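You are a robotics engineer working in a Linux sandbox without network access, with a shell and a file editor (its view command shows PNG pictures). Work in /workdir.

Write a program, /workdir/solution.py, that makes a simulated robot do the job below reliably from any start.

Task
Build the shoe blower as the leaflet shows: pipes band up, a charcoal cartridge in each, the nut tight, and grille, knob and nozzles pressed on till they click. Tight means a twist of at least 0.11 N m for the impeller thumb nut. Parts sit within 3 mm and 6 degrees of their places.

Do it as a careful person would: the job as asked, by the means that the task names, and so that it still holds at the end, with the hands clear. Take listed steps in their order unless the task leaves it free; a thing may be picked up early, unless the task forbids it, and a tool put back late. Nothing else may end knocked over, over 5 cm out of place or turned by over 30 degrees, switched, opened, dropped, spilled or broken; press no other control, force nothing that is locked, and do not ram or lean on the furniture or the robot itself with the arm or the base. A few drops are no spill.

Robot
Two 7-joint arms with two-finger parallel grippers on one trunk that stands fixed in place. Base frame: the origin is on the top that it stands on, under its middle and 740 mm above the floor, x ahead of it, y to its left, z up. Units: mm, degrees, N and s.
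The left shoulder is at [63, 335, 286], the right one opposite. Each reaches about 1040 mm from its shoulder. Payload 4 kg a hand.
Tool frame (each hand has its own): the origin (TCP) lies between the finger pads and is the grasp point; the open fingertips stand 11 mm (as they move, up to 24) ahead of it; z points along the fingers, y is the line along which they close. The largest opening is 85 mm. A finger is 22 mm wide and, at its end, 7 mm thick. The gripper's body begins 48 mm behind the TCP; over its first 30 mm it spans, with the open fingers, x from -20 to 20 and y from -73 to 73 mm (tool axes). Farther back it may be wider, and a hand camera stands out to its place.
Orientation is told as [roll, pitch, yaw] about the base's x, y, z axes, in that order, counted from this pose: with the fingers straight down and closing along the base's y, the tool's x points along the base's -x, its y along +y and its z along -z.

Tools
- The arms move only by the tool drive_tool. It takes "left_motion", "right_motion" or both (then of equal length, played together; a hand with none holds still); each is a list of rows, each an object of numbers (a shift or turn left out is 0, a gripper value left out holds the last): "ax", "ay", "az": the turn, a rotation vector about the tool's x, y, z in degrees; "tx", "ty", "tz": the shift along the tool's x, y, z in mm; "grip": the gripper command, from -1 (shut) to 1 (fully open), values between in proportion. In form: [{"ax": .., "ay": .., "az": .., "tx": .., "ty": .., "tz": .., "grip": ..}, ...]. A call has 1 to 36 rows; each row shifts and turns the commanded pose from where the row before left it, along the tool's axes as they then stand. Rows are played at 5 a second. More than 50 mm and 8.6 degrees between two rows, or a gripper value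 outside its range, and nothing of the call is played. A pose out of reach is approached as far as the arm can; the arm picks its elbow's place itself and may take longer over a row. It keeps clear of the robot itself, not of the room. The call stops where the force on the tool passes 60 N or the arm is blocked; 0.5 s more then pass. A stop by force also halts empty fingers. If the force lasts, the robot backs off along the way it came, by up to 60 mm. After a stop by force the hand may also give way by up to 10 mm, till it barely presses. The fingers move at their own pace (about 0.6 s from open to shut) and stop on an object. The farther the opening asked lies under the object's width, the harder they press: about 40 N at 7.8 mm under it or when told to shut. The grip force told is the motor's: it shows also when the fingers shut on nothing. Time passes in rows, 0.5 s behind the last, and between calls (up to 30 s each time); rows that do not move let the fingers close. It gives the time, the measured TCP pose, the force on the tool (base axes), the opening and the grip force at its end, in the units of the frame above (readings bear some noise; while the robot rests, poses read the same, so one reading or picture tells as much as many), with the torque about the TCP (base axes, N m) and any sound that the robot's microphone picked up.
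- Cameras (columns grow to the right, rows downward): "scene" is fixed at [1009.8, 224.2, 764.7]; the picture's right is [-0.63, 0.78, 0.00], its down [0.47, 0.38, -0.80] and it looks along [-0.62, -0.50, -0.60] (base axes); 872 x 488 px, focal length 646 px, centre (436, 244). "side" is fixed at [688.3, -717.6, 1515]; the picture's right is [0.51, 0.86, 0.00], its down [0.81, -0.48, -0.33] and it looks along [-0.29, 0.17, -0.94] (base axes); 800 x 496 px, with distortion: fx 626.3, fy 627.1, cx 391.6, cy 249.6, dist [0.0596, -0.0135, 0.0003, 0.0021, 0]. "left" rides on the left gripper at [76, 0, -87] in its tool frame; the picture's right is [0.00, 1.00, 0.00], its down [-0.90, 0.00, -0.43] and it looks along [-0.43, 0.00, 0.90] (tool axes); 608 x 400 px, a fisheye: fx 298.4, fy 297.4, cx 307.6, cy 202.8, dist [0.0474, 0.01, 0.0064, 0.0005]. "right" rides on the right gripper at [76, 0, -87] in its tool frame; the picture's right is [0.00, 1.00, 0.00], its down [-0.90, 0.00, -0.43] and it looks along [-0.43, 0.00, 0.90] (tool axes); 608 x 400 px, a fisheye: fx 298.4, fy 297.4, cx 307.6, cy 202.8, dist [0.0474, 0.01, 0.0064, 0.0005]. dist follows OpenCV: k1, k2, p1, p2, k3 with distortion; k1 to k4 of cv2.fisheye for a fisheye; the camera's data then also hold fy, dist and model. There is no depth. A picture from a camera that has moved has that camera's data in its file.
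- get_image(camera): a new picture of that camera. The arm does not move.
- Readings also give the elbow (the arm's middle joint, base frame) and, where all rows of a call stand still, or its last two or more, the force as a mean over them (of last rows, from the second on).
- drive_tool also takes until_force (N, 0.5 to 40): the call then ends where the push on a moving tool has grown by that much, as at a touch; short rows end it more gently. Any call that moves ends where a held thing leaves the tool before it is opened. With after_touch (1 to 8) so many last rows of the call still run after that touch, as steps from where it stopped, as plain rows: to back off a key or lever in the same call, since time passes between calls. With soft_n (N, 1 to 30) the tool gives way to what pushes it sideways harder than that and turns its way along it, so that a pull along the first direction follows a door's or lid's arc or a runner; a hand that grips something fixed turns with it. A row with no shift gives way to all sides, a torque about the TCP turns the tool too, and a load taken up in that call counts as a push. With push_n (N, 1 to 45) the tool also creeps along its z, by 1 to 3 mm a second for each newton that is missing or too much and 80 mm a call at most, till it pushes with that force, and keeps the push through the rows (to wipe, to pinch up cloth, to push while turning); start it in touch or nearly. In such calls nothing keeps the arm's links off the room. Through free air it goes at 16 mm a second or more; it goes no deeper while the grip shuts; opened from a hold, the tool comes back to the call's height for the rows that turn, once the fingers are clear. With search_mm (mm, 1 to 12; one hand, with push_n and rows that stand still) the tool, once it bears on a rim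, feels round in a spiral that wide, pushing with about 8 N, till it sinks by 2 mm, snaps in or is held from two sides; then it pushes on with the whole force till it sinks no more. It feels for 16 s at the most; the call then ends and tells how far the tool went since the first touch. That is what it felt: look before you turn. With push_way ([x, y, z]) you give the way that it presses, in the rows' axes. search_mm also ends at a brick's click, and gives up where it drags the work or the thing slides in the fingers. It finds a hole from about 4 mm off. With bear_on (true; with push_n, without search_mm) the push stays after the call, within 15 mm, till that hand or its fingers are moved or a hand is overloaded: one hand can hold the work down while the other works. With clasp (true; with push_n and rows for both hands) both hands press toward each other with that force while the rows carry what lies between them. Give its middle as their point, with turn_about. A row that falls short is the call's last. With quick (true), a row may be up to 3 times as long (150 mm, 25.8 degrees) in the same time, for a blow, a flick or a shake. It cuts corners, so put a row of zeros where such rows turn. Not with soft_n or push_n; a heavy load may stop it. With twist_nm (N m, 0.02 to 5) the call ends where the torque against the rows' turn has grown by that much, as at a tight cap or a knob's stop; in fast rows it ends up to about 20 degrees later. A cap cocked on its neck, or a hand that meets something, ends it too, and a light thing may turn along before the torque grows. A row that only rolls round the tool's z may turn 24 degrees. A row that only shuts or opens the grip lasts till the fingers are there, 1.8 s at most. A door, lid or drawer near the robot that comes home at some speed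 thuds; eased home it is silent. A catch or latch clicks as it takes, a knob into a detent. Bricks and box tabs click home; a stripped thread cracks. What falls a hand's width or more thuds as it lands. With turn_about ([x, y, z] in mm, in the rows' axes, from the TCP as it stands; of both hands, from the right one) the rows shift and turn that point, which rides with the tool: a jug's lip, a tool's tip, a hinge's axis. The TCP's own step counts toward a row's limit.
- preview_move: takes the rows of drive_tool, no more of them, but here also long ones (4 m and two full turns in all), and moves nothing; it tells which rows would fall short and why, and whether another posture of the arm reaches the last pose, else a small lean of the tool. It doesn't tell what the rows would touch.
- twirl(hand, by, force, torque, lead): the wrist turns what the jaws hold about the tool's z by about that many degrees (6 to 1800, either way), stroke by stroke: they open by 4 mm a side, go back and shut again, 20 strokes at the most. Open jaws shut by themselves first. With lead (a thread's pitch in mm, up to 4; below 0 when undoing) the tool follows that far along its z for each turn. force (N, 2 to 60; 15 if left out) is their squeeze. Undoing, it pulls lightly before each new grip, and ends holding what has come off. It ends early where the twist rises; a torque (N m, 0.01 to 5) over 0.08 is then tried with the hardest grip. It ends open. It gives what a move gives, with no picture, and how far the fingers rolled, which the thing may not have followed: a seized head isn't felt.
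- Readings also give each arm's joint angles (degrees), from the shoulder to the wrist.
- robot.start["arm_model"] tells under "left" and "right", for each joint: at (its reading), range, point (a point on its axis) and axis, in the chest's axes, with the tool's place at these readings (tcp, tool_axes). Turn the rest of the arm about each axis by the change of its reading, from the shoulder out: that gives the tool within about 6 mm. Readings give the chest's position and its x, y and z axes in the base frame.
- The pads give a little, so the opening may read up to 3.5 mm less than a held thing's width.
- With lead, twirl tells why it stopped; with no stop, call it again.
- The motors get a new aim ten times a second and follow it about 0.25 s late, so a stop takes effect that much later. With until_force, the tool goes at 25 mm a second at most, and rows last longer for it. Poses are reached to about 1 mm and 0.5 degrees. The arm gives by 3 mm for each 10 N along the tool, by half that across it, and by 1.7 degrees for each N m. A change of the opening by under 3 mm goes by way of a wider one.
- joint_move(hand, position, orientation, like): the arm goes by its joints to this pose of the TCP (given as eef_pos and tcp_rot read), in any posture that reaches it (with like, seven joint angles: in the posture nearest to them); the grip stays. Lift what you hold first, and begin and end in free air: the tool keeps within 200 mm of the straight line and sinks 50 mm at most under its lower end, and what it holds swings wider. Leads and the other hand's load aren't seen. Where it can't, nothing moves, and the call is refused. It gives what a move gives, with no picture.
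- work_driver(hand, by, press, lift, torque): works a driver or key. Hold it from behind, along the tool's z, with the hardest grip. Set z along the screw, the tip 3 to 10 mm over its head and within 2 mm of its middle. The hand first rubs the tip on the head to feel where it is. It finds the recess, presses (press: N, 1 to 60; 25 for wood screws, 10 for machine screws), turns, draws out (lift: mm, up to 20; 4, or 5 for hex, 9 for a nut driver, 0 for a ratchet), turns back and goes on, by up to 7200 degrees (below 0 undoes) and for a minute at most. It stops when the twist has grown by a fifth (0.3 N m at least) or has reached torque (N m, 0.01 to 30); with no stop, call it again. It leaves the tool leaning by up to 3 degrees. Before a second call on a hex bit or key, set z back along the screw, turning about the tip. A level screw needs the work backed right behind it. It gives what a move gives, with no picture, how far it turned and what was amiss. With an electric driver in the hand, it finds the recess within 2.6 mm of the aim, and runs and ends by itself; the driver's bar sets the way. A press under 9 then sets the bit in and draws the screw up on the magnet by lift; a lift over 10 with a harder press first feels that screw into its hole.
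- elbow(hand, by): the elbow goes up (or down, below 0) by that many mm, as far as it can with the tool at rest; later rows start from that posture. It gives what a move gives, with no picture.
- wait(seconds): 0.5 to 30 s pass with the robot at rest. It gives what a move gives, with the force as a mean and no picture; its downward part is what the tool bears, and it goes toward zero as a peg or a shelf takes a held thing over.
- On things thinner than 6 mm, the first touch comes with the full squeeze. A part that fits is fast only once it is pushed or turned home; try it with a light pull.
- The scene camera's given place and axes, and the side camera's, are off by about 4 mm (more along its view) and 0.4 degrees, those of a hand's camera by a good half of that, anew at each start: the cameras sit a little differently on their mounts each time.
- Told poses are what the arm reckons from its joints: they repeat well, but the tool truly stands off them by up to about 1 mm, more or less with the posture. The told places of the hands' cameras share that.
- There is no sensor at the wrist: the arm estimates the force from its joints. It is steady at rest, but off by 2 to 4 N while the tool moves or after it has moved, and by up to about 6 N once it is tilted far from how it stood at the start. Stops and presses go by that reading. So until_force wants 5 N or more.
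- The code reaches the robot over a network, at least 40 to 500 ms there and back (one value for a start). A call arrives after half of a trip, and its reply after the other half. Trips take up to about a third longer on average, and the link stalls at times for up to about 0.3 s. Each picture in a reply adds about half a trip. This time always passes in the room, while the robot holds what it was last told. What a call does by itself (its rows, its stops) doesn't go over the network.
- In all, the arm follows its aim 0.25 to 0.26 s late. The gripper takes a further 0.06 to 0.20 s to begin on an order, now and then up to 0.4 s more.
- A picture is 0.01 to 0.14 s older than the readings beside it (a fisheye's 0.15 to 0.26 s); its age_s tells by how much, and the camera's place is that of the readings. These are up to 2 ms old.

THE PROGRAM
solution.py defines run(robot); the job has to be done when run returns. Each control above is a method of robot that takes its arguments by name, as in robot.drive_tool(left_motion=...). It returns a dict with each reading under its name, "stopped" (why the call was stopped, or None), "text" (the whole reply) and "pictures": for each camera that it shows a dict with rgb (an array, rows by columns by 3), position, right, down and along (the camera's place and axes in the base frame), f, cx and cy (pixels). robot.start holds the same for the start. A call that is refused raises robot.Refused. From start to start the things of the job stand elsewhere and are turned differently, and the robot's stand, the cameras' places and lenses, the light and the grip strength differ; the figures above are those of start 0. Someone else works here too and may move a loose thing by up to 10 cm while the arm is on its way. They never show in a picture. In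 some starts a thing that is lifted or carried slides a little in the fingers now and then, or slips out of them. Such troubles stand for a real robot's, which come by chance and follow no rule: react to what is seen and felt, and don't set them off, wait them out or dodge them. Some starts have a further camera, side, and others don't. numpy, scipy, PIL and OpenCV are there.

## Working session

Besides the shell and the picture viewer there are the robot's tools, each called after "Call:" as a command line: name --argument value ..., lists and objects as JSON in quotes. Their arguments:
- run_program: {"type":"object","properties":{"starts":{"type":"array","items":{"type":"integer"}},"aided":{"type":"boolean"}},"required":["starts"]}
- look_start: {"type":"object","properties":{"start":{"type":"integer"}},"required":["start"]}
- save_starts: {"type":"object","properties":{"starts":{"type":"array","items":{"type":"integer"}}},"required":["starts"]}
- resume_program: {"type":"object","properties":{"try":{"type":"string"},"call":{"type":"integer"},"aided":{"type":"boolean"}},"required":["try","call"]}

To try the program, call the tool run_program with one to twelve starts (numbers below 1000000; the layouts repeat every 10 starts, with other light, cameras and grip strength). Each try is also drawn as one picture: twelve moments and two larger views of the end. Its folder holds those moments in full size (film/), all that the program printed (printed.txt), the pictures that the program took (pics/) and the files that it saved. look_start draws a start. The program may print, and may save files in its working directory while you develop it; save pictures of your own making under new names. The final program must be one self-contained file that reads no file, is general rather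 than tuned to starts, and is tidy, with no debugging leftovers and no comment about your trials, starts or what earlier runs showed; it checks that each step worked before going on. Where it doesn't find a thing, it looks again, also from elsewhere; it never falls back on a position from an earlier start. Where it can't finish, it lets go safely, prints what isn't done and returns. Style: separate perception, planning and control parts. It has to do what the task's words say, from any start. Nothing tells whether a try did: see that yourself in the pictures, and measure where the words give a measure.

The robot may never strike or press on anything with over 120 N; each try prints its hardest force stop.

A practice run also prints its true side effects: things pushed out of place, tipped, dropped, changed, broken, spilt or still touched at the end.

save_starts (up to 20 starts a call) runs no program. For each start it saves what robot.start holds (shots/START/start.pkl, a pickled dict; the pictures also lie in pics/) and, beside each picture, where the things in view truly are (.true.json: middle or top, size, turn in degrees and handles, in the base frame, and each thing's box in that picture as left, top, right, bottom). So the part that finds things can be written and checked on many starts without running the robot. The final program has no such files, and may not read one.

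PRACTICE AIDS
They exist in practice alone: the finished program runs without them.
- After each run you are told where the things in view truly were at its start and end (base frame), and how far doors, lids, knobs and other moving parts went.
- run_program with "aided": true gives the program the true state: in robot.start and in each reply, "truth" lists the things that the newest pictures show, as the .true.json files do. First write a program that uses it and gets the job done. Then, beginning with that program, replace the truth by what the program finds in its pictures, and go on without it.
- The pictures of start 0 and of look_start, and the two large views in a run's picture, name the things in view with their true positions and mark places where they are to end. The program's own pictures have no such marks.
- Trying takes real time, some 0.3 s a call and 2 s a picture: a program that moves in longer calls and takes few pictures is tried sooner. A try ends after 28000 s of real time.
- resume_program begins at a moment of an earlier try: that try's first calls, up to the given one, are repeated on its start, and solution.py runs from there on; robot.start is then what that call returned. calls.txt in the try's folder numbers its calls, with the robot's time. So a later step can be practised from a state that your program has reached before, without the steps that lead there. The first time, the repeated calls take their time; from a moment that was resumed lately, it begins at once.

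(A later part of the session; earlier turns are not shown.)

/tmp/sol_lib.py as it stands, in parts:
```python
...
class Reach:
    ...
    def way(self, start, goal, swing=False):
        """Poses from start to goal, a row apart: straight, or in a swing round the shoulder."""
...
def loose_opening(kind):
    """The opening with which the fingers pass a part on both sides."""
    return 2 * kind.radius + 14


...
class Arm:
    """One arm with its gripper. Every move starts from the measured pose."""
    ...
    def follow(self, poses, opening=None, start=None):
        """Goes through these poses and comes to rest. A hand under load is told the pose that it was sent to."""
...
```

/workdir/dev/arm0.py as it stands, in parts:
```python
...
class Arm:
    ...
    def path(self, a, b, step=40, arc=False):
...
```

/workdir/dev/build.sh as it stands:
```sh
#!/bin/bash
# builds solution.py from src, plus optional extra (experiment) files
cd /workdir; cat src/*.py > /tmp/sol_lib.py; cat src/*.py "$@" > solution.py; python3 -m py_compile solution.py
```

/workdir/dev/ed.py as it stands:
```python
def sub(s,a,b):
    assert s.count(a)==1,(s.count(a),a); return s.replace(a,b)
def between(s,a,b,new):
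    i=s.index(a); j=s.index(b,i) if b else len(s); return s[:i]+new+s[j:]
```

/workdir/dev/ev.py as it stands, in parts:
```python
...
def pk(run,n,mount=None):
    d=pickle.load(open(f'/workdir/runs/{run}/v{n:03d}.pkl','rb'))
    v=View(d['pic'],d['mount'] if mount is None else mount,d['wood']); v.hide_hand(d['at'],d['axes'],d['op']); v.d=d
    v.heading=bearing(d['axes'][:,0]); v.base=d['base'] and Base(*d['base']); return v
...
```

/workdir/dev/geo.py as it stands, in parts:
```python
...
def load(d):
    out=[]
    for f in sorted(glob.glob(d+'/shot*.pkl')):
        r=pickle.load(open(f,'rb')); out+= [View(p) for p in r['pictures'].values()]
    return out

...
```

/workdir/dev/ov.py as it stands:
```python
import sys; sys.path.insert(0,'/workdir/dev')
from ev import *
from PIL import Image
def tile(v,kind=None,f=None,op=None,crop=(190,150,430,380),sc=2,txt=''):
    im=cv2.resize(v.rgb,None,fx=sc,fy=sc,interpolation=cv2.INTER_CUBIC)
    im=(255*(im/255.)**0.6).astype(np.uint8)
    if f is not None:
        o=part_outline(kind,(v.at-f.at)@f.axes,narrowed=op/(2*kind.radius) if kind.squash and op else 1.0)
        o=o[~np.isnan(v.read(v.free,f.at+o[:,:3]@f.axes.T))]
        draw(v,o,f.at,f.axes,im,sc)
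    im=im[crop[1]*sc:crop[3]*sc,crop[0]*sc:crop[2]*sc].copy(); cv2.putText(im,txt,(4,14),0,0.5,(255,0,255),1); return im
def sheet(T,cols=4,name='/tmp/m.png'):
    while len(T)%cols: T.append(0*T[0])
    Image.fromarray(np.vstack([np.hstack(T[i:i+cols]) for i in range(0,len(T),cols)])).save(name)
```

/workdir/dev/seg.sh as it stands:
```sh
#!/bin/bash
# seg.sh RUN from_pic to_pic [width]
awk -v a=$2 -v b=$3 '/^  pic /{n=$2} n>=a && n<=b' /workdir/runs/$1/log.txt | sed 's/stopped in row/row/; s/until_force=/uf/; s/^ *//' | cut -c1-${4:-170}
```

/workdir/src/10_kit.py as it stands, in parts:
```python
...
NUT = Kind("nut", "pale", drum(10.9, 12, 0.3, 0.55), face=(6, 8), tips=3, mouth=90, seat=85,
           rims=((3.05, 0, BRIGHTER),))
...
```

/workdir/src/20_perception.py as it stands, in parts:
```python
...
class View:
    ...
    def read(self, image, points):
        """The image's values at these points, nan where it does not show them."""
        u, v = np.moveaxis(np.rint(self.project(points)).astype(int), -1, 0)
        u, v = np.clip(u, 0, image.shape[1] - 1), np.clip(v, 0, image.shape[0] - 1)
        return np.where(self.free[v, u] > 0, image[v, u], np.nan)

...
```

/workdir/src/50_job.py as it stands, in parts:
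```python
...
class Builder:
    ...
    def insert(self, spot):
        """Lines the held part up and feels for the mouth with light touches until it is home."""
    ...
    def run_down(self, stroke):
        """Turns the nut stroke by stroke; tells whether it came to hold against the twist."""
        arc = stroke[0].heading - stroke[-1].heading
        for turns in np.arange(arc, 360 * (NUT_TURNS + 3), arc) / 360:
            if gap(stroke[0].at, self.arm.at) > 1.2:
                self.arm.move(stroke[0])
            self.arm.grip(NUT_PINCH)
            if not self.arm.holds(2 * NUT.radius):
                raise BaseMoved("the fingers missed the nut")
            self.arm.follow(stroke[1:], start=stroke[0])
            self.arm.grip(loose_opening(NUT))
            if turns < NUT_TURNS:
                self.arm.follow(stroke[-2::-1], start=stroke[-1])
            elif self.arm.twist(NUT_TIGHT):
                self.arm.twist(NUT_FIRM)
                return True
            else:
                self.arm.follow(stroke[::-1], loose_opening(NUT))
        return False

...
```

```bash
cd /workdir && sed -n 81,186p runs/018_start36/log.txt | sed 's/stopped in row/row/; s/until_force=/uf/; s/^ *//' | cut -c1-150; ls runs/018_start36 | head -40; cat runs/018_start36/printed.txt
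```

```text
MOUNT_PART nut (-45.0, -38.0)
FETCH nut (-45.0, -38.0)
APPROACH nut (-45.0, -38.0)
plan nut@[ 394. -654.] pose[ 394. -654.   27.]h-44l0 roll 0
t90 16rows -> [ 393.  -654.2   92.2] h-44 l-0.2 F[-0.2, -1.2, -0.4] Tz-0.07 op85.2/0.0  
pic 19 call 44
note nut(394,-654)2.0 | lacks []
plan nut@[ 394. -654.] pose[ 394. -654.   27.]h-44l0 roll 0
t93 5rows -> [ 394.4 -654.1   48.3] h-44 l0.0 F[-0.5, -2.2, 0.1] Tz-0.04 op35.6/0.1  
pic 20 call 46
part nut [ 393.87 -654.17    0.05] s0.85 v1.00 off [-0.11 -0.1   0.05] <nut [393.0, -654.0] z0.0 t0>
t96 6rows uf9.0 -> [ 393.7 -654.3   26.8] h-44 l0.0 F[-0.8, -0.5, 0.1] Tz-0.04 op35.6/0.1  
t97 1rows -> [ 393.8 -654.4   27. ] h-44 l0.0 F[-1.0, -0.4, 0.7] Tz-0.13 op22.0/23.5  
clasped op22.0/23.8
pic 21 call 50
grip [ 393.64 -653.93    0.02] off [-0.34  0.01  0.02] 35
t100 7rows -> [ 393.4 -654.4   82.7] h-44 l0.0 F[0.4, 0.0, -1.0] Tz-0.18 op22.0/24.2  
pic 22 call 52
held [ 393.15 -654.22   55.32] tilt -0.0  <nut [393.0, -654.0] z55.0 t0>
INSERT (-45.0, -38.0)
HOVER (-45.0, -38.0)
t105 17rows -> [ 271.4 -377.7  173. ] h-13 l0.3 F[0.6, -0.3, -0.5] Tz0.03 op22.0/23.6  
pic 23 call 54
held [ 271.23 -377.9   145.9 ] tilt 0.3  <nut [271.0, -378.0] z146.0 t0>
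base [ 246.52 -336.93    0.07] s1.00 v0.48 yaw 91.31 off [ 0.02 -0.07]
LINE_UP (-45.0, -38.0) [ 285.55 -381.04   90.  ]
t107 5rows -> [ 285.9 -381.5  123.9] h-13 l0.1 F[-0.2, -0.1, 0.2] Tz0.03 op22.0/23.9  
pic 24 call 56
held [ 285.97 -381.64   97.04] tilt 0.1  <impeller [285.0, -381.0] z61.0 t0> <nut [285.0, -381.0] z97.0 t0>
base [ 246.62 -336.93    0.49] s0.99 v0.36 yaw 91.40 off [ 0.09 -0.  ]
t108 2rows -> [ 285.4 -380.4  123.9] h-13 l0.1 F[-0.3, 0.5, 0.0] Tz-0.05 op22.0/23.8  
pic 25 call 58
held [ 285.31 -380.8    97.08] tilt 0.1  <impeller [285.0, -381.0] z61.0 t0> <nut [285.0, -380.0] z97.0 t0>
base [ 246.53 -337.1     0.37] s0.99 v0.35 yaw 91.40 off [-0.09 -0.17]
LOWER 9.0
t111 13rows uf9.0 -> [ 285.6 -381.   112. ] h-13 l0.1 F[0.0, 0.0, 0.9] Tz-0.12 op22.0/23.4 row 8 : FORCE 
pic 26 call 60
held [ 285.54 -381.24   85.05] tilt 0.1  <impeller [285.0, -381.0] z61.0 t0> <nut [285.0, -381.0] z85.0 t0>
RELEASE
t113 1rows -> [ 285.6 -381.   112. ] h-13 l0.1 F[0.0, 0.0, 0.2] Tz-0.11 op36.0/0.1  
t114 3rows -> [ 285.8 -380.4  145.6] h-13 l0.1 F[-1.0, -0.6, -0.6] Tz-0.07 op36.0/0.1  
pic 27 call 63
part nut [ 285.63 -381.12   85.04] s0.71 v1.00 off [0.01 0.04 0.04] <impeller [285.0, -381.0] z61.0 t0> <nut [285.0, -381.0] z85.0 t0>
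TIGHTEN
t115 2rows -> [ 285.7 -381.4  150.8] h-13 l-0.3 F[-1.4, 0.0, -1.3] Tz-0.03 op36.0/0.0  
pic 28 call 65
base [ 246.36 -337.1     0.16] s0.97 v0.49 yaw 91.34 off [-0.16 -0.  ]
t119 13rows -> [ 285.3 -381.2  126.2] h77 l0.2 F[-0.1, -1.0, 0.6] Tz-0.09 op36.0/0.0  
t121 7rows uf9.0 -> [ 285.  -381.4  105.8] h77 l0.2 F[-0.2, -0.6, 0.6] Tz-0.02 op36.0/0.1  
RUN_DOWN [25]
t122 1rows -> [ 284.9 -381.2  105.9] h77 l0.2 F[-0.6, -0.4, 1.1] Tz-0.04 op22.0/13.7  
t128 25rows -> [ 285.  -380.4  105.5] h-103 l0.3 F[-2.2, 2.0, -0.1] Tz-0.01 op22.0/13.8  
t130 1rows -> [ 285.5 -381.2  105.5] h-103 l-0.2 F[-0.1, 0.1, -0.5] Tz-0.03 op36.0/0.1  
t135 25rows -> [ 285.1 -380.5  105.7] h77 l0.2 F[-0.4, -0.3, -0.2] Tz-0.19 op36.0/0.2  
t137 1rows -> [ 285.  -380.5  105.8] h77 l0.2 F[-0.2, -0.4, -0.3] Tz-0.15 op22.0/14.2  
t142 25rows -> [ 285.1 -380.5  105.4] h-103 l-0.0 F[-2.1, 0.6, -0.2] Tz-0.1 op21.7/13.8  
t143 1rows -> [ 285.5 -380.9  105.8] h-103 l-0.0 F[-1.0, -1.2, -0.3] Tz-0.14 op36.0/0.1  
t149 25rows -> [ 285.2 -381.4  106.1] h77 l0.1 F[-0.7, 0.6, -0.4] Tz-0.02 op36.0/0.0  
t150 1rows -> [ 284.9 -381.3  106.1] h77 l0.1 F[-1.0, 0.7, -0.4] Tz0.01 op22.0/13.6  
t156 25rows -> [ 284.9 -380.9  105.5] h-103 l-0.2 F[-1.2, -0.1, 0.0] Tz0.07 op21.1/13.0  
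t157 1rows -> [ 284.9 -381.   105.5] h-103 l-0.2 F[-0.5, 0.2, -0.2] Tz0.07 op35.6/0.1  
t163 25rows -> [ 285.1 -380.8  106. ] h77 l0.2 F[0.3, 0.0, 0.0] Tz-0.12 op35.6/0.0  
t164 1rows -> [ 285.1 -380.9  106.1] h77 l0.2 F[-0.5, -0.2, 0.0] Tz-0.19 op21.1/14.0  
t170 25rows -> [ 285.2 -380.7  105.8] h-103 l0.3 F[-0.9, 2.6, 0.0] Tz-0.08 op21.1/14.1  
t171 1rows -> [ 285.6 -380.9  105.9] h-103 l-0.1 F[1.1, -0.3, -0.6] Tz-0.05 op35.6/0.1  
t176 25rows -> [ 285.1 -381.1  105.6] h77 l-0.0 F[0.8, -0.4, -0.5] Tz-0.11 op35.6/0.0  
t178 1rows -> [ 285.1 -381.4  105.7] h77 l-0.0 F[0.7, -0.4, -0.1] Tz-0.1 op21.1/13.6  
t183 25rows -> [ 285.1 -380.2  105.1] h-103 l0.2 F[-2.8, 3.0, 0.0] Tz0.07 op21.1/13.8  
t184 1rows -> [ 285.  -381.7  105.5] h-103 l0.2 F[-0.3, 0.6, -0.1] Tz0.02 op35.6/0.1  
t190 25rows -> [ 285.4 -380.9  105.8] h77 l0.3 F[0.9, 0.2, -0.7] Tz-0.14 op35.6/0.2  
t191 1rows -> [ 285.  -380.8  105.8] h77 l0.3 F[0.4, 0.7, -0.5] Tz-0.16 op21.1/13.8  
t197 25rows -> [ 285.3 -380.5  105.4] h-103 l-0.0 F[-1.8, 1.0, -0.4] Tz0.05 op21.1/14.2  
t198 1rows -> [ 285.3 -380.6  105.4] h-103 l-0.0 F[1.1, -1.8, -0.4] Tz0.07 op35.6/0.1  
t204 25rows -> [ 285.1 -381.2  105.5] h77 l0.3 F[-0.7, -0.3, 0.0] Tz-0.07 op35.6/0.1  
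t206 1rows -> [ 285.  -381.2  105.4] h77 l0.3 F[-0.8, -0.1, 0.1] Tz-0.09 op21.1/13.7  
t212 25rows -> [ 285.3 -380.4  105.4] h-103 l0.2 F[-3.7, 1.8, -1.4] Tz0.0 op21.1/14.5  
t213 1rows -> [ 285.3 -381.2  106. ] h-103 l-0.2 F[0.9, 0.2, -0.4] Tz0.0 op35.6/0.1  
t218 25rows -> [ 285.3 -381.3  105.3] h77 l0.2 F[-0.1, -0.8, 0.5] Tz0.12 op35.6/0.1  
t220 1rows -> [ 285.  -381.1  105.5] h77 l0.2 F[-0.2, -0.3, 0.2] Tz0.15 op21.1/13.5  
t226 25rows -> [ 285.2 -380.6  105.2] h-103 l-0.0 F[-1.6, 2.4, 0.0] Tz-0.17 op21.1/14.1  
t227 1rows -> [ 285.9 -381.4  105.3] h-103 l-0.0 F[0.6, 0.5, -0.4] Tz-0.2 op35.6/0.1  
t232 25rows -> [ 285.5 -381.   105.4] h77 l0.2 F[-0.9, -0.9, 0.2] Tz-0.09 op35.6/0.1  
t234 1rows -> [ 285.  -381.1  105.3] h77 l0.2 F[-0.9, -0.5, 1.5] Tz-0.12 op21.1/13.8  
t239 25rows -> [ 285.1 -380.8  105.3] h-103 l0.1 F[-0.5, 0.1, -0.6] Tz-0.1 op21.1/14.0  
t241 1rows -> [ 285.9 -380.8  105.4] h-103 l0.1 F[-0.1, -0.1, -0.9] Tz-0.06 op35.6/0.3  
t247 25rows -> [ 285.5 -380.9  105.2] h77 l0.1 F[-0.1, -0.4, -0.7] Tz-0.12 op35.6/0.0  
t248 1rows -> [ 285.1 -381.1  105.2] h77 l0.1 F[-0.1, -0.6, -0.7] Tz-0.12 op21.1/13.4  
t254 25rows -> [ 285.3 -380.6  105.2] h-103 l-0.1 F[-3.3, 3.1, -0.6] Tz-0.06 op21.1/14.1  
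t255 1rows -> [ 285.3 -381.2  105.7] h-103 l0.0 F[-0.1, 0.4, -0.6] Tz-0.01 op35.6/0.0  
t260 25rows -> [ 285.6 -381.   105.3] h77 l0.1 F[0.1, -0.6, -1.2] Tz0.02 op35.6/0.0  
t262 1rows -> [ 285.2 -380.9  105.3] h77 l0.1 F[-0.4, 0.0, -1.0] Tz0.09 op21.1/14.2  
t267 25rows -> [ 285.3 -380.7  105.2] h-103 l-0.0 F[-2.0, -0.8, -0.3] Tz-0.14 op21.1/14.4  
t268 1rows -> [ 285.3 -380.7  105.2] h-103 l-0.0 F[-0.9, -1.1, -0.3] Tz-0.13 op36.0/0.1  
t274 25rows -> [ 285.5 -381.   105.4] h77 l0.1 F[0.5, -0.1, -0.7] Tz-0.04 op35.6/0.0  
t275 1rows -> [ 285.2 -380.9  105.3] h77 l0.1 F[0.2, -1.0, 0.1] Tz0.01 op21.1/14.1  
t281 25rows -> [ 285.2 -380.8  105.2] h-103 l0.1 F[-1.0, -1.1, -0.3] Tz0.05 op21.1/14.3  
t282 1rows -> [ 285.2 -380.8  105.2] h-103 l0.1 F[-0.3, -0.3, -0.1] Tz0.07 op36.0/0.0  
TWIST 0.15 -> False rolled 24.0 strokes 1 None [ 284.8 -381.4  105.7] h-127 op32.5 
t294 26rows -> [ 286.2 -380.8  105.5] h77 l0.0 F[-0.3, 0.2, -0.8] Tz0.03 op35.6/0.1  
t295 1rows -> [ 285.2 -380.7  105.8] h77 l-0.0 F[-1.5, 3.3, -0.1] Tz0.02 op21.7/13.9  
t301 25rows -> [ 285.3 -380.5  106.5] h-103 l-0.1 F[-2.4, -0.6, 1.0] Tz0.02 op21.7/13.9  
t302 1rows -> [ 285.7 -381.3  106.2] h-103 l-0.1 F[0.1, -0.6, -1.3] Tz-0.1 op36.0/0.1  
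TWIST 0.15 -> False rolled 24.0 strokes 2 None [ 284.9 -380.6  106.5] h-130 op32.9 
t315 26rows -> [ 284.9 -380.6  106.5] h-130 l-0.1 F[-1.3, -0.4, -0.9] Tz0.01 op32.9/0.0  
LEFT_UNDONE
LEAVE
calls.txt
film
film.png
log.txt
pics
printed.txt
solution.py
v001.pkl
v002.pkl
v003.pkl
v004.pkl
v005.pkl
v006.pkl
v007.pkl
v008.pkl
v009.pkl
v010.pkl
v011.pkl
v012.pkl
v013.pkl
v014.pkl
v015.pkl
v016.pkl
v017.pkl
v018.pkl
v019.pkl
v020.pkl
v021.pkl
v022.pkl
v023.pkl
v024.pkl
v025.pkl
v026.pkl
v027.pkl
v028.pkl
Stopped: row 1 steps farther than a row can; nothing moved. Not done: tighten the nut, fit the cowl, fit the filter pad, fit the grille, fit the knob, fit the pipe, fit the pipe, fit the pipe, fit the pipe, fit the cartridge, fit the cartridge, fit the cartridge, fit the cartridge, fit the nozzle, fit the nozzle, fit the nozzle, fit the nozzle.
```

```bash
cd /workdir && sed -n 96,185p runs/018_start19/log.txt | sed 's/stopped in row/row/; s/until_force=/uf/; s/^ *//' | cut -c1-150; ls runs/018_start19/*.*g; ls runs/018_start19/film
```

```text
!! TROUBLE Dropped it slipped out of the fingers
t113 15rows -> [ 301.  -399.5  188. ] h-16 l-0.5 F[0.4, 1.0, -1.5] Tz0.07 op0.0/17.2 row 15 : the held thing left the tool thud
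FIND_AGAIN
SURVEY [nut] [ 301.  -399.5  188. ]
t115 6rows -> [ 301.1 -399.8  270.8] h-16 l-0.1 F[-1.0, 1.3, -0.2] Tz0.3 op84.8/0.2  
pic 22 call 52
note fil(277,-668)2.0 gri(252,-578)2.0 noz(431,-216)2.0 noz(326,-34)2.0 noz(239,-63)2.0 cow(341,-564)2.0 kno(209,-647)1.6 car(442,-57)2.0 car(325,-117
MOUNT_PART nut (-45.0, -38.0)
FETCH nut (-45.0, -38.0)
APPROACH nut (-45.0, -38.0)
plan nut@[ 427. -476.] pose[ 427. -476.   27.]h-22l0 roll 0
t120 10rows -> [ 426.6 -475.2   91.1] h-21 l0.4 F[1.2, 0.5, 1.0] Tz0.25 op84.8/0.0  
pic 23 call 54
note nut(427,-476)1.5 | lacks []
plan nut@[ 427. -476.] pose[ 427. -476.   27.]h-22l0 roll 0
t123 5rows -> [ 426.7 -476.2   48. ] h-22 l-0.1 F[0.2, 0.9, 0.3] Tz0.18 op36.3/0.1  
pic 24 call 56
part nut [ 426.88 -476.27    0.03] s0.66 v1.00 off [-0.09 -0.37  0.03] <nut [427.0, -477.0] z0.0 t180>
t125 6rows uf9.0 -> [ 427.3 -476.3   27.3] h-22 l-0.1 F[0.4, 0.2, -0.6] Tz0.13 op36.0/0.0  
t127 1rows -> [ 427.4 -476.2   27.5] h-22 l-0.1 F[0.2, 0.2, -0.3] Tz0.14 op21.4/20.5  
clasped op21.4/20.7
pic 25 call 60
grip [ 426.69 -476.28    0.01] off [-0.17 -0.08  0.01] 38
t132 7rows -> [ 427.  -476.1   82.6] h-22 l-0.1 F[-0.4, 0.8, -1.6] Tz0.28 op21.4/21.0  
pic 26 call 62
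held [ 426.26 -476.38   54.83] tilt 0.0  <nut [427.0, -476.0] z55.0 t180>
INSERT (-45.0, -38.0)
HOVER (-45.0, -38.0)
t135 11rows -> [ 298.3 -398.7  172.9] h-16 l-0.0 F[-2.3, 0.3, -0.4] Tz0.16 op21.4/20.4  
pic 27 call 64
held [ 297.57 -398.05  145.15] tilt 0.1  <nut [299.0, -398.0] z145.0 t180>
base [ 279.17 -353.97    0.05] s0.97 v0.47 yaw 83.67 off [-0.3  -0.08]
LINE_UP (-45.0, -38.0) [ 311.97 -402.89   90.  ]
t138 5rows -> [ 313.1 -403.4  124.3] h-16 l0.0 F[-0.5, 0.4, -0.7] Tz0.15 op21.4/21.2  
pic 28 call 66
held [ 312.06 -403.29   96.87] tilt 0.1  <impeller [313.0, -403.0] z61.0 t0> <nut [313.0, -403.0] z97.0 t180>
base [ 279.49 -353.65    0.51] s0.99 v0.39 yaw 83.47 off [0.32 0.32]
t140 2rows -> [ 313.6 -402.3  124.2] h-16 l0.0 F[-0.3, -1.0, -0.2] Tz0.16 op21.4/20.9  
pic 29 call 68
held [ 312.5  -402.3    96.64] tilt 0.1  <impeller [313.0, -403.0] z61.0 t0> <nut [314.0, -403.0] z97.0 t180>
base [ 279.3  -353.75    0.17] s0.99 v0.39 yaw 83.52 off [-0.19 -0.1 ]
LOWER 9.0
t144 12rows uf9.0 -> [ 313.1 -402.9  106.1] h-16 l0.0 F[-1.7, 0.1, -0.1] Tz0.39 op21.4/20.6 row 12 : FORCE 
pic 30 call 70
held [ 312.09 -402.79   78.65] tilt 0.1  <impeller [313.0, -403.0] z61.0 t0> <nut [313.0, -403.0] z79.0 t180>
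!! TROUBLE BaseMoved the nut met nothing
LOOK_FOR_BASE
FIND_BASE
t146 8rows -> [ 279.3 -354.2  270.8] h-6 l0.2 F[-0.1, 0.6, -1.5] Tz0.3 op21.4/20.6  
pic 31 call 72
held [ 278.54 -354.39  243.24] tilt 0.3  <nut [280.0, -354.0] z244.0 t180>
base [ 279.66 -353.54    0.09] s0.94 v1.00 yaw 83.54 off [-0.75  0.27]
MOUNT_PART nut (-45.0, -38.0)
INSERT (-45.0, -38.0)
HOVER (-45.0, -38.0)
t150 6rows -> [ 299.3 -397.9  172.2] h-16 l-0.1 F[0.2, 1.4, -0.6] Tz0.12 op21.4/20.6  
pic 32 call 74
held [ 298.34 -398.04  144.8 ] tilt -0.0  <nut [300.0, -398.0] z145.0 t180>
base [ 279.32 -353.77    0.26] s0.97 v0.46 yaw 83.48 off [-0.34 -0.23]
LINE_UP (-45.0, -38.0) [ 311.96 -402.79   90.  ]
t153 5rows -> [ 312.4 -402.9  124. ] h-16 l-0.1 F[-0.3, 0.4, -1.1] Tz0.2 op21.4/20.9  
pic 33 call 76
held [ 311.64 -402.8    96.8 ] tilt -0.0  <impeller [313.0, -403.0] z61.0 t0> <nut [312.0, -403.0] z97.0 t180>
base [ 279.79 -353.61    0.41] s0.99 v0.39 yaw 83.46 off [0.47 0.16]
t154 2rows -> [ 313.7 -402.2  124.2] h-16 l-0.1 F[-0.7, 0.3, -0.4] Tz0.23 op21.4/21.0  
pic 34 call 78
held [ 312.85 -402.16   96.91] tilt -0.0  <impeller [313.0, -403.0] z61.0 t0> <nut [314.0, -403.0] z97.0 t180>
base [ 279.55 -353.41    0.47] s0.98 v0.39 yaw 83.49 off [-0.24  0.2 ]
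LOWER 9.0
t158 12rows uf9.0 -> [ 314.5 -402.6  115.5] h-16 l-0.1 F[-0.8, -0.8, -0.4] Tz0.25 op21.1/21.3 row 7 : FORCE 
pic 35 call 80
held [ 313.61 -402.56   88.23] tilt 0.0  <impeller [313.0, -403.0] z61.0 t0> <nut [314.0, -403.0] z88.0 t171>
t159 2rows -> [ 313.5 -403.   120.9] h-16 l-0.1 F[-1.9, 1.9, -1.3] Tz0.24 op21.1/20.6  
pic 36 call 82
held [ 312.54 -403.01   93.3 ] tilt -0.0  <impeller [313.0, -403.0] z61.0 t0> <nut [313.0, -403.0] z93.0 t171>
t161 2rows -> [ 313.9 -402.1  120.7] h-16 l-0.1 F[-0.8, 1.3, -1.5] Tz0.21 op21.1/20.8  
LOWER 9.0
t164 11rows uf9.0 -> [ 313.1 -402.4  104.9] h-16 l-0.1 F[-3.0, -0.9, 6.2] Tz0.23 op21.1/20.8  
pic 37 call 85
held [ 312.24 -402.24   79.23] tilt -0.0 SLID [-0.    0.17  2.08] <impeller [313.0, -403.0] z60.0 t1> <nut [313.0, -403.0] z79.0 t178>
RELEASE
t167 1rows -> [ 313.3 -402.5  104.8] h-16 l-0.1 F[-1.0, -0.1, -0.7] Tz0.26 op35.6/0.1  
t168 3rows -> [ 312.7 -402.1  136.3] h-16 l-0.1 F[0.4, 0.7, -2.1] Tz0.14 op35.6/0.0  
pic 38 call 88
part nut [ 315.67 -403.34   84.98] s0.71 v1.00 off [ 3.47 -0.92 -0.02] <impeller [313.0, -403.0] z61.0 t0> <nut [313.0, -403.0] z79.0 t180>
IN_PLACE nut (-45.0, -38.0)
t171 5rows -> [ 312.  -402.3  190.5] h-16 l-0.4 F[0.3, 0.4, -0.9] Tz0.18 op85.1/0.0  
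pic 39 call 90
base [ 279.48 -353.63    0.14] s0.96 v0.74 yaw 83.52 off [-0.07 -0.22]
part nut [ 314.53 -402.89   85.01] s0.75 v1.00 off [ 2.37 -0.26  0.01] <impeller [313.0, -403.0] z61.0 t0> <nut [313.0, -403.0] z79.0 t180>
runs/018_start19/film.png
00_0s.png
01_23s.png
02_48s.png
03_77s.png
04_97s.png
05_115s.png
06_138s.png
07_164s.png
08_201s.png
09_259s.png
10_304s.png
11_361s.png
```

```bash
cd /workdir && for r in runs/015_* runs/018_*; do echo $r $(grep -A1 "^RUN_DOWN" $r/log.txt | tail -1 | grep -o "op.*") $(grep -m1 clasped $r/log.txt); grep TWIST $r/log.txt | cut -c1-130; done; tail -12 runs/018_start36/calls.txt
```

```text
runs/015_start12 op21.8/17.7
    TWIST 0.15 -> True rolled 9.0 strokes 2 the twist at the wrist rose to the torque asked for [ 349.2 -405.7  105.2] h-119 op32.
    TWIST 0.22 -> True rolled 1.0 strokes 2 the twist at the wrist rose to the torque asked for [ 349.2 -405.5  105.1] h-128 op32.
runs/015_start17
runs/015_start2 op21.1/13.0
    TWIST 0.15 -> True rolled 1.0 strokes 2 the twist at the wrist rose to the torque asked for [ 349.4 -405.4  105.8] h-118 op32.
    TWIST 0.22 -> True rolled 2.0 strokes 2 the twist at the wrist rose to the torque asked for [ 349.2 -405.7  105.8] h-127 op32.
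runs/015_start24 op22.0/13.3
    TWIST 0.15 -> True rolled 9.0 strokes 2 the twist at the wrist rose to the torque asked for [ 273.4 -388.1  105.6] h-114 op32.
    TWIST 0.22 -> True rolled 1.0 strokes 2 the twist at the wrist rose to the torque asked for [ 273.4 -388.1  105.7] h-121 op32.
runs/015_start25 op22.1/17.9
    TWIST 0.15 -> True rolled 2.0 strokes 2 the twist at the wrist rose to the torque asked for [ 295.2 -370.3  106.1] h-109 op33.
    TWIST 0.22 -> True rolled 1.0 strokes 2 the twist at the wrist rose to the torque asked for [ 295.2 -370.3  106.1] h-115 op32.
runs/015_start26 op22.0/18.6
    TWIST 0.15 -> False rolled 24.0 strokes 1 None [ 286.1 -380.2  106.2] h-126 op32.5 
    TWIST 0.15 -> True rolled 1.0 strokes 2 the twist at the wrist rose to the torque asked for [ 285.9 -380.1  105.6] h-106 op32.
    TWIST 0.22 -> True rolled 1.0 strokes 2 the twist at the wrist rose to the torque asked for [ 285.9 -380.2  105.5] h-112 op32.
runs/015_start28 op21.8/19.5
    TWIST 0.15 -> True rolled 2.0 strokes 2 the twist at the wrist rose to the torque asked for [ 295.6 -404.9  106.3] h-116 op32.
    TWIST 0.22 -> True rolled 1.0 strokes 2 the twist at the wrist rose to the torque asked for [ 295.5 -404.9  106.2] h-119 op32.
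runs/015_start29 op21.6/19.8
    TWIST 0.15 -> True rolled 9.0 strokes 2 the twist at the wrist rose to the torque asked for [ 312.2 -403.4  105.2] h-125 op32.
    TWIST 0.22 -> True rolled 7.0 strokes 2 the twist at the wrist rose to the torque asked for [ 312.3 -403.1  105.2] h-143 op32.
runs/018_start17 op21.6/13.6 clasped op45.2/35.0
    TWIST 0.15 -> True rolled 2.0 strokes 2 the twist at the wrist rose to the torque asked for [ 500.9 -181.8  105.7] h-78 op32.5
    TWIST 0.22 -> True rolled 1.0 strokes 2 the twist at the wrist rose to the torque asked for [ 500.9 -181.9  105.6] h-86 op32.5
runs/018_start19 op21.1/12.4 clasped op45.2/20.7
    TWIST 0.15 -> False rolled 24.0 strokes 1 None [ 312.1 -402.8  105.5] h-130 op32.7 
runs/018_start33 op21.7/9.5 clasped op44.8/24.1
    TWIST 0.15 -> True rolled 1.0 strokes 2 the twist at the wrist rose to the torque asked for [ 335.  -370.7  105.7] h-105 op32.
    TWIST 0.22 -> True rolled 2.0 strokes 2 the twist at the wrist rose to the torque asked for [ 335.1 -370.6  105.6] h-112 op32.
runs/018_start36 op22.0/13.7 clasped op45.3/24.2
    TWIST 0.15 -> False rolled 24.0 strokes 1 None [ 284.8 -381.4  105.7] h-127 op32.5 
    TWIST 0.15 -> False rolled 24.0 strokes 2 None [ 284.9 -380.6  106.5] h-130 op32.9 
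runs/018_start40 op21.1/22.8 clasped op44.9/40.9
    TWIST 0.15 -> True rolled 2.0 strokes 2 the twist at the wrist rose to the torque asked for [ 267.2 -381.7  106.6] h-80 op32.4
    TWIST 0.22 -> True rolled 1.0 strokes 2 the twist at the wrist rose to the torque asked for [ 266.9 -381.4  106.7] h-88 op32.4
runs/018_start43 op21.8/24.9 clasped op44.9/41.8
    TWIST 0.15 -> True rolled 2.0 strokes 2 the twist at the wrist rose to the torque asked for [ 335.7 -371.2  105.6] h-103 op32.
    TWIST 0.22 -> True rolled 1.0 strokes 2 the twist at the wrist rose to the torque asked for [ 335.7 -370.9  105.6] h-112 op32.
runs/018_start47 op21.6/18.1 clasped op45.1/31.1
    TWIST 0.15 -> True rolled 2.0 strokes 2 the twist at the wrist rose to the torque asked for [ 501.9 -181.1  106.3] h-79 op32.4
    TWIST 0.22 -> True rolled 1.0 strokes 2 the twist at the wrist rose to the torque asked for [ 502.  -181.5  106.2] h-85 op32.4
runs/018_start5 op22.1/15.4 clasped op45.5/31.1
    TWIST 0.15 -> True rolled 1.0 strokes 2 the twist at the wrist rose to the torque asked for [ 296.3 -369.6  105.3] h-105 op32.
    TWIST 0.22 -> True rolled 1.0 strokes 2 the twist at the wrist rose to the torque asked for [ 296.4 -369.2  105.3] h-109 op32.
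runs/018_start61 op22.0/22.0 clasped op44.7/45.2
    TWIST 0.15 -> True rolled 2.0 strokes 2 the twist at the wrist rose to the torque asked for [ 361.5 -400.2  105.7] h-115 op32.
    TWIST 0.22 -> True rolled 1.0 strokes 2 the twist at the wrist rose to the torque asked for [ 361.6 -400.1  105.5] h-121 op32.
runs/018_start64 op21.6/22.9 clasped op45.1/39.9
    TWIST 0.15 -> True rolled 1.0 strokes 2 the twist at the wrist rose to the torque asked for [ 272.  -389.5  106.3] h-109 op32.
    TWIST 0.22 -> True rolled 1.0 strokes 2 the twist at the wrist rose to the torque asked for [ 272.1 -389.4  106.2] h-116 op32.
runs/018_start66 op22.0/20.8 clasped op45.2/33.6
    TWIST 0.15 -> True rolled 9.0 strokes 2 the twist at the wrist rose to the torque asked for [ 285.2 -380.6  106.6] h-129 op32.
    TWIST 0.22 -> True rolled 2.0 strokes 2 the twist at the wrist rose to the torque asked for [ 285.3 -380.4  106.6] h-140 op32.
runs/018_start8 op22.0/16.9 clasped op45.6/33.7
    TWIST 0.15 -> True rolled 2.0 strokes 2 the twist at the wrist rose to the torque asked for [ 295.7 -404.7  106.3] h-111 op32.
    TWIST 0.22 -> True rolled 1.0 strokes 2 the twist at the wrist rose to the torque asked for [ 295.8 -404.5  106.2] h-117 op32.
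111 274.1 s drive_tool
112 275.4 s drive_tool
113 281.1 s drive_tool
114 282.4 s drive_tool
115 288.0 s twirl
116 293.9 s drive_tool
117 295.2 s drive_tool
118 300.9 s drive_tool
119 302.0 s drive_tool
120 314.9 s twirl
121 316.2 s drive_tool
122 321.4 s drive_tool
```

```bash
cd /workdir && cat dev/x0.py | head -60; cat > /tmp/e1.py <<'EOF'

def run(robot):
    np.set_printoptions(precision=2, suppress=True)
    a = Arm(robot, 'right')
    for k, tq in enumerate([0.12, 0.15, 0.15, 0.15, 0.22, 0.22]):
        r = robot.twirl(hand='right', by=24, torque=tq)
        print(tq, r.get('fingers rolled'), r.get('strokes'), r['stopped'], r.get('heard'), r['right_torque'], r['right_joint angles'][6])
    print(r['text'])
EOF
dev/build.sh /tmp/e1.py
```

```text
import pickle
np.set_printoptions(precision=2,suppress=True,linewidth=200)
LOG=open('log.txt','w')
def log(*a): print(*a,file=LOG,flush=True)
NAMES={'fan impeller':IMPELLER,'impeller thumb nut':NUT,'fan cowl':COWL,'filter pad':PAD,'intake grille':GRILLE,'timer knob':KNOB,'air pipe':PIPE,'charcoal cartridge':CARTRIDGE,'air nozzle':NOZZLE}
class X:
    def __init__(s,robot):
        s.robot=robot; s.R=Arm(robot,'right'); s.L=Arm(robot,'left'); s.mount=np.zeros(6); s.wood=np.array([.35,-.4,4.6]); s.n=0
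        s.truth=robot.start.get('truth',[]); s.cols=[]
    def say(s,tag,text=False):
        R=s.R; r=R.reading
        log(f"{tag:14s} t={r['clock']:.1f} at",R.at,'aim-at',(R.aim_at-R.at).round(1),'F',R.read('ft_force'),'T',R.read('torque'),'op',R.read('opening'),R.read('grasp_force'),'|',(r['stopped'] or '').split(';')[0].replace('(right hand)','').replace('the force on the tool changed by as much as was asked','FORCE'),{k:v for k,v in r.items() if not k.startswith(('left','right','chest','stopped')) and k not in('text','pictures','truth','clock','stopped','arm_model')})
        if text: log('      TEXT',' / '.join(l for l in r['text'].split('\n') if not l.startswith(('left_','right_','chest'))))
    def look(s,tag='',hide=True):
        r=s.robot.get_image(camera='right'); v=View(r['pictures']['right'],s.mount,s.wood)
        if hide: v.hide_hand(s.R.at,s.R.axes,s.R.read('opening'))
        s.last=r.get('truth',[]); s.n+=1
        pickle.dump(dict(pic=r['pictures']['right'],at=s.R.at,axes=s.R.axes,op=s.R.read('opening'),tag=tag,truth=s.last,mount=s.mount),open(f'v{s.n:03d}_{tag}.pkl','wb'))
        return v
    def tell(s,*names):
        for t in s.last:
            if any(n in t['name'] for n in names): log('      truth',{k:v for k,v in t.items() if k not in('box','size')})
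    def grip(s,op):
        s.R.drive([{'grip':op/42.5-1}])
    def over(s,at,z,heading,back=0,lean=0,opening=None):
        R=s.R; p=Pose(point(at,z)-back*toward(heading),heading,lean)
        top=max(z,R.aim_at[2],200)
        ps=R.path(R.pose,replace(R.pose,at=point(R.aim_at,top)))+R.path(replace(R.pose,at=point(R.aim_at,top)),replace(p,at=point(p.at,top)),arc=True)+R.path(replace(p,at=point(p.at,top)),p)
        R.follow(ps,settle=2,opening=opening); R.rests+=1; R.sync(1/R.rests)
    def az(s,at): return bearing(at[:2]-s.R.shoulder)
    def calibrate(s):
        t=[t for t in s.truth if t['name']=='blower base'][0]; s.base=Base(point(t['centre'],0),t['yaw'])
        V=[]
        for rel in (-135,-45,45,135):
            s.over(s.base.at,190,s.az(s.base.at)+rel,back=0); V.append(s.look('cal'))
        f=measure_base(V,s.base,[],mount=np.zeros(6)); s.mount=f.mount; s.base=Base(f.at,bearing(f.axes[:,0])); log('cal',f)
        s.wood=wood_tone(V)
    def rebase(s,v):
        f=measure_base([v],s.base,s.cols,(3,1.5,1.5)); s.base=Base(f.at,bearing(f.axes[:,0])); log('   base',f.at,round(bearing(f.axes[:,0]),2),round(f.support,2),round(f.seen,2))
    def pick(s,kind,at,z,heading,op_close=0,wide=16,lean=0):
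        R=s.R; op=min(85,2*kind.radius+wide)
        s.over(at,kind.foot+kind.height+70,heading,back=10,opening=85,lean=lean); v=s.look('see_'+kind.name[:4])
        f=measure_part(v,kind,centre_on_edges(v,kind,at,4.5)); log('   part',kind.name,f.at,round(f.support,2))
        R.go(Pose(point(f.at,kind.foot+kind.height+35),heading,lean),opening=op)
        R.go(Pose(point(f.at,z),heading,lean),step=10,settle=1,free=False); s.say('down'); s.look('down_'+kind.name[:4])
        s.grip(op_close); s.say('shut'); s.look('shut_'+kind.name[:4])
        R.go(R.pose.shifted(UP*(kind.height+30)),step=15,settle=1,free=False); s.say('up'); s.look('up_'+kind.name[:4]); s.tell(kind.name)
        return f.at
    def where(s,kind,k=0):
        t=[t for t in s.truth if NAMES.get(t['name']) is kind][k]; return point(t['centre'],kind.foot)
    def put(s,kind,xy,z_above,z_end,h,force=10,lean=0,at=None):
        R=s.R; t=s.base.place(xy)
        s.over(t,z_above+15,h,lean=lean); s.rebase(s.look('hover')); t=s.base.place(xy)
        R.go(Pose(point(t,z_above),h,lean),settle=2,free=False); s.say('above'); s.look('above'); s.tell(kind.name)
        R.go(Pose(point(t,z_end),h,lean),step=2,until_force=force,free=False); s.say('touch'); s.look('in'); s.tell(kind.name)
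        return t
    def leave(s,kind,h,rise=60,lean=0):
        R=s.R; s.grip(min(85,2*kind.radius+16)); s.say('open'); R.go(R.pose.shifted(UP*rise),step=20,settle=2,free=False); s.say('up'); s.look('done'); s.tell(kind.name)
```

Call:
resume_program --try "018_start36" --call 120 --aided true

```text
start 36: the program ran to its end; ended at 380 s after 6 calls; force stops 0; side effects: none; picture: runs/019_start36/film.png
truly, at the start (base frame, mm): blower base middle [245.0, -337.0, 45.0], turned 91.0 degrees; fan impeller middle [424.0, -560.0, 9.0], turned 96.0 degrees; fan cowl middle [310.0, -572.0, 23.0], turned 99.0 degrees; filter pad middle [308.0, -679.0, 7.0], turned 93.0 degrees; air pipe middle [195.0, -96.0, 75.0], turned 101.0 degrees; charcoal cartridge middle [343.0, -125.0, 20.0], turned 102.0 degrees; air pipe middle [183.0, -32.0, 75.0], turned 101.0 degrees; charcoal cartridge middle [383.0, -30.0, 20.0], turned 89.0 degrees; air pipe middle [171.0, 32.0, 75.0], turned 101.0 degrees; charcoal cartridge middle [439.0, 1.0, 20.0], turned 123.0 degrees; air pipe middle [159.0, 96.0, 75.0], turned 101.0 degrees; charcoal cartridge middle [399.0, 46.0, 20.0], turned 94.0 degrees; impeller thumb nut middle [393.0, -654.0, 6.0], turned 107.0 degrees; intake grille middle [198.0, -541.0, 7.0], turned 91.0 degrees; timer knob middle [222.0, -651.0, 9.0], turned 104.0 degrees; air nozzle middle [397.0, -201.0, 22.0], turned 75.0 degrees
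truly, at the end (base frame, mm): blower base middle [245.0, -337.0, 45.0], turned 91.0 degrees; fan impeller middle [285.0, -381.0, 70.0], turned 116.0 degrees; fan cowl middle [310.0, -572.0, 23.0], turned 99.0 degrees; filter pad middle [308.0, -679.0, 7.0], turned 93.0 degrees; air pipe middle [195.0, -96.0, 75.0], turned 101.0 degrees; charcoal cartridge middle [343.0, -125.0, 20.0], turned 102.0 degrees; air pipe middle [183.0, -32.0, 75.0], turned 101.0 degrees; charcoal cartridge middle [383.0, -30.0, 20.0], turned 89.0 degrees; air pipe middle [171.0, 32.0, 75.0], turned 101.0 degrees; charcoal cartridge middle [439.0, 1.0, 20.0], turned 123.0 degrees; air pipe middle [159.0, 96.0, 75.0], turned 101.0 degrees; charcoal cartridge middle [399.0, 46.0, 20.0], turned 94.0 degrees; impeller thumb nut middle [285.0, -381.0, 85.0], turned 119.0 degrees; intake grille middle [198.0, -541.0, 7.0], turned 91.0 degrees; timer knob middle [222.0, -651.0, 9.0], turned 104.0 degrees; air nozzle middle [397.0, -201.0, 22.0], turned 75.0 degrees
0.12 2.0 2 the twist at the wrist rose to the torque asked for None [0.15, -0.13, 0.0] -69.1
0.15 24.0 2 None None [0.21, 0.05, -0.28] -90.0
0.15 2.0 2 the twist at the wrist rose to the torque asked for None [0.23, -0.01, -0.14] -95.0
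0.15 1.0 2 the twist at the wrist rose to the torque asked for None [0.26, -0.03, -0.13] -96.5
0.22 24.0 1 None None [0.11, 0.09, -0.2] -115.0
0.22 1.0 2 the twist at the wrist rose to the torque asked for None [0.24, 0.05, 0.07] -120.6
clock: 379.8
left_eef_pos: [300.5, 569.6, 400.6]
left_tcp_rot: [-0.3, 0.2, -74.8]
left_ft_force: [-1.3, 0.5, 0.2]
left_mean force: [-1.13, 0.56, 0.34]
left_torque: [-0.03, -0.14, 0.01]
left_opening: 85.2
left_grasp_force: 0.1
left_joint angles: [25.4, 7.2, 81.0, 87.3, -6.8, 91.6, -49.8]
left_elbow: [117.9, 314.0, 702.0]
right_eef_pos: [285.6, -380.9, 106.3]
right_tcp_rot: [-0.2, 0.1, -20.3]
right_ft_force: [0.1, -0.4, -0.6]
right_mean force: [0.03, -0.41, -0.5]
right_torque: [0.24, 0.05, 0.07]
right_opening: 32.9
right_grasp_force: 0.1
right_joint angles: [48.6, 36.9, 90.5, 142.7, -50.6, 50.6, -120.6]
right_elbow: [239.1, -144.0, 618.0]
chest position: [-0.1, 0.0, 285.7]
chest axes: [[1.0, 0.0, 0.0], [0.0, 1.0, 0.0], [0.0, 0.0, 1.0]]
fingers rolled: 1.0
strokes: 2
stopped: the twist at the wrist rose to the torque asked for
```

```bash
cd /workdir && python3 - <<'EOF'
import sys; sys.path.insert(0,'dev')
from ed import *
s=open('src/50_job.py').read()
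s=sub(s,"""                self.arm.follow(stroke[::-1], loose_opening(NUT))
""","""                self.arm.follow(self.reach.way(self.arm.pose, stroke[-1]) + stroke[-2::-1], loose_opening(NUT))
""")
open('src/50_job.py','w').write(s)
EOF
dev/build.sh dev/spy.py
python3 - <<'EOF'
import sys; sys.path.insert(0,'/workdir/dev')
from ov import *
v=pk('018_start5',93)
for t in v.d['truth']:
    if 'pipe' in t['name']: print(t)
s=pickle.load(open('/workdir/shots/0/start.pkl','rb')); print(s['arm_model']['right']['range'])
T=[tile(pk('018_start19',n),crop=(224,130,384,290),sc=3,txt=str(n)) for n in (17,18,19,23,24,25)]
sheet(T,3)
EOF
dev/seg.sh 018_start19 16 21 120
```

```text
{'name': 'air pipe', 'centre': [210.0, -382.0, 123.0], 'size': [32.0, 32.0, 130.0], 'yaw': -14.0, 'tilt': 0, 'foot_top_z': [58.0, 188.0]}
{'name': 'air pipe', 'centre': [135.0, -42.0, 75.0], 'size': [32.0, 32.0, 130.0], 'yaw': 90.0, 'tilt': 0, 'foot_top_z': [10.0, 140.0]}
{'name': 'air pipe', 'centre': [297.0, -118.0, 16.0], 'size': [32.0, 32.0, 130.0], 'yaw': 60.0, 'tilt': 90, 'foot_top_z': [-6.0, 39.0]}
{'name': 'air pipe', 'centre': [225.0, -457.0, 123.0], 'size': [32.0, 32.0, 130.0], 'yaw': -24.0, 'tilt': 0, 'foot_top_z': [58.0, 188.0]}
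[[-175.0, 175.0], [-126.0, 126.0], [-175.0, 175.0], [2.0, 145.0], [-175.0, 175.0], [-117.0, 117.0], [-175.0, 175.0]]
pic 16 call 36
held [ 312.13 -402.73   60.77] tilt 0.1  <impeller [313.0, -403.0] z61.0 t0>
RELEASE
t90 1rows -> [ 312.9 -402.7   87.3] h-16 l-0.1 F[0.2, -0.4, 0.7] Tz0.18 op59.1/0.2  
t92 3rows -> [ 313.3 -403.2  125.7] h-16 l-0.2 F[-1.0, 0.9, -0.5] Tz0.25 op59.1/0.0  
pic 17 call 39
part impeller [ 312.57 -402.82   61.08] s0.72 v1.00 off [0.39 0.06 0.08] <impeller [313.0, -403.0] z61.0 t0>
MOUNT_PART nut (-45.0, -38.0)
FETCH nut (-45.0, -38.0)
APPROACH nut (-45.0, -38.0)
plan nut@[ 493. -606.] pose[ 493. -606.   27.]h-32l0 roll 0
t97 15rows -> [ 492.6 -605.6   91.7] h-32 l-0.0 F[-0.1, 0.3, 0.3] Tz0.14 op85.1/0.0  
pic 18 call 41
note nut(493,-606)2.0 | lacks []
plan nut@[ 493. -606.] pose[ 493. -606.   27.]h-32l0 roll 0
t100 5rows -> [ 493.8 -606.2   48.3] h-33 l-0.0 F[-0.3, 0.9, -0.3] Tz0.16 op35.6/0.1  
pic 19 call 43
part nut [ 493.32 -606.08    0.04] s0.68 v1.00 off [-0.11  0.12  0.04] <nut [494.0, -606.0] z0.0 t0>
t103 6rows uf9.0 -> [ 492.8 -605.9   26.3] h-33 l-0.0 F[0.3, -0.1, 0.8] Tz0.04 op35.6/0.1  
t104 1rows -> [ 493.  -606.    26.6] h-33 l-0.0 F[0.3, -0.3, 0.2] Tz0.06 op21.4/20.7  
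clasped op21.4/20.5
pic 20 call 47
grip [ 492.73 -606.22    0.03] off [-0.42 -0.44  0.03] 36
t109 7rows -> [ 493.5 -605.5   82.5] h-33 l-0.0 F[0.3, 1.0, -1.3] Tz0.16 op21.4/20.9  
pic 21 call 49
held [ 492.9  -605.94   55.54] tilt 0.0  <nut [494.0, -606.0] z56.0 t0>
INSERT (-45.0, -38.0)
HOVER (-45.0, -38.0)
!! TROUBLE Dropped it slipped out of the fingers
t113 15rows -> [ 301.  -399.5  188. ] h-16 l-0.5 F[0.4, 1.0, -1.5] Tz0.07 op0.0/17.2 row 15 : the held thing left the to
FIND_AGAIN
SURVEY [nut] [ 301.  -399.5  188. ]
t115 6rows -> [ 301.1 -399.8  270.8] h-16 l-0.1 F[-1.0, 1.3, -0.2] Tz0.3 op84.8/0.2  
```

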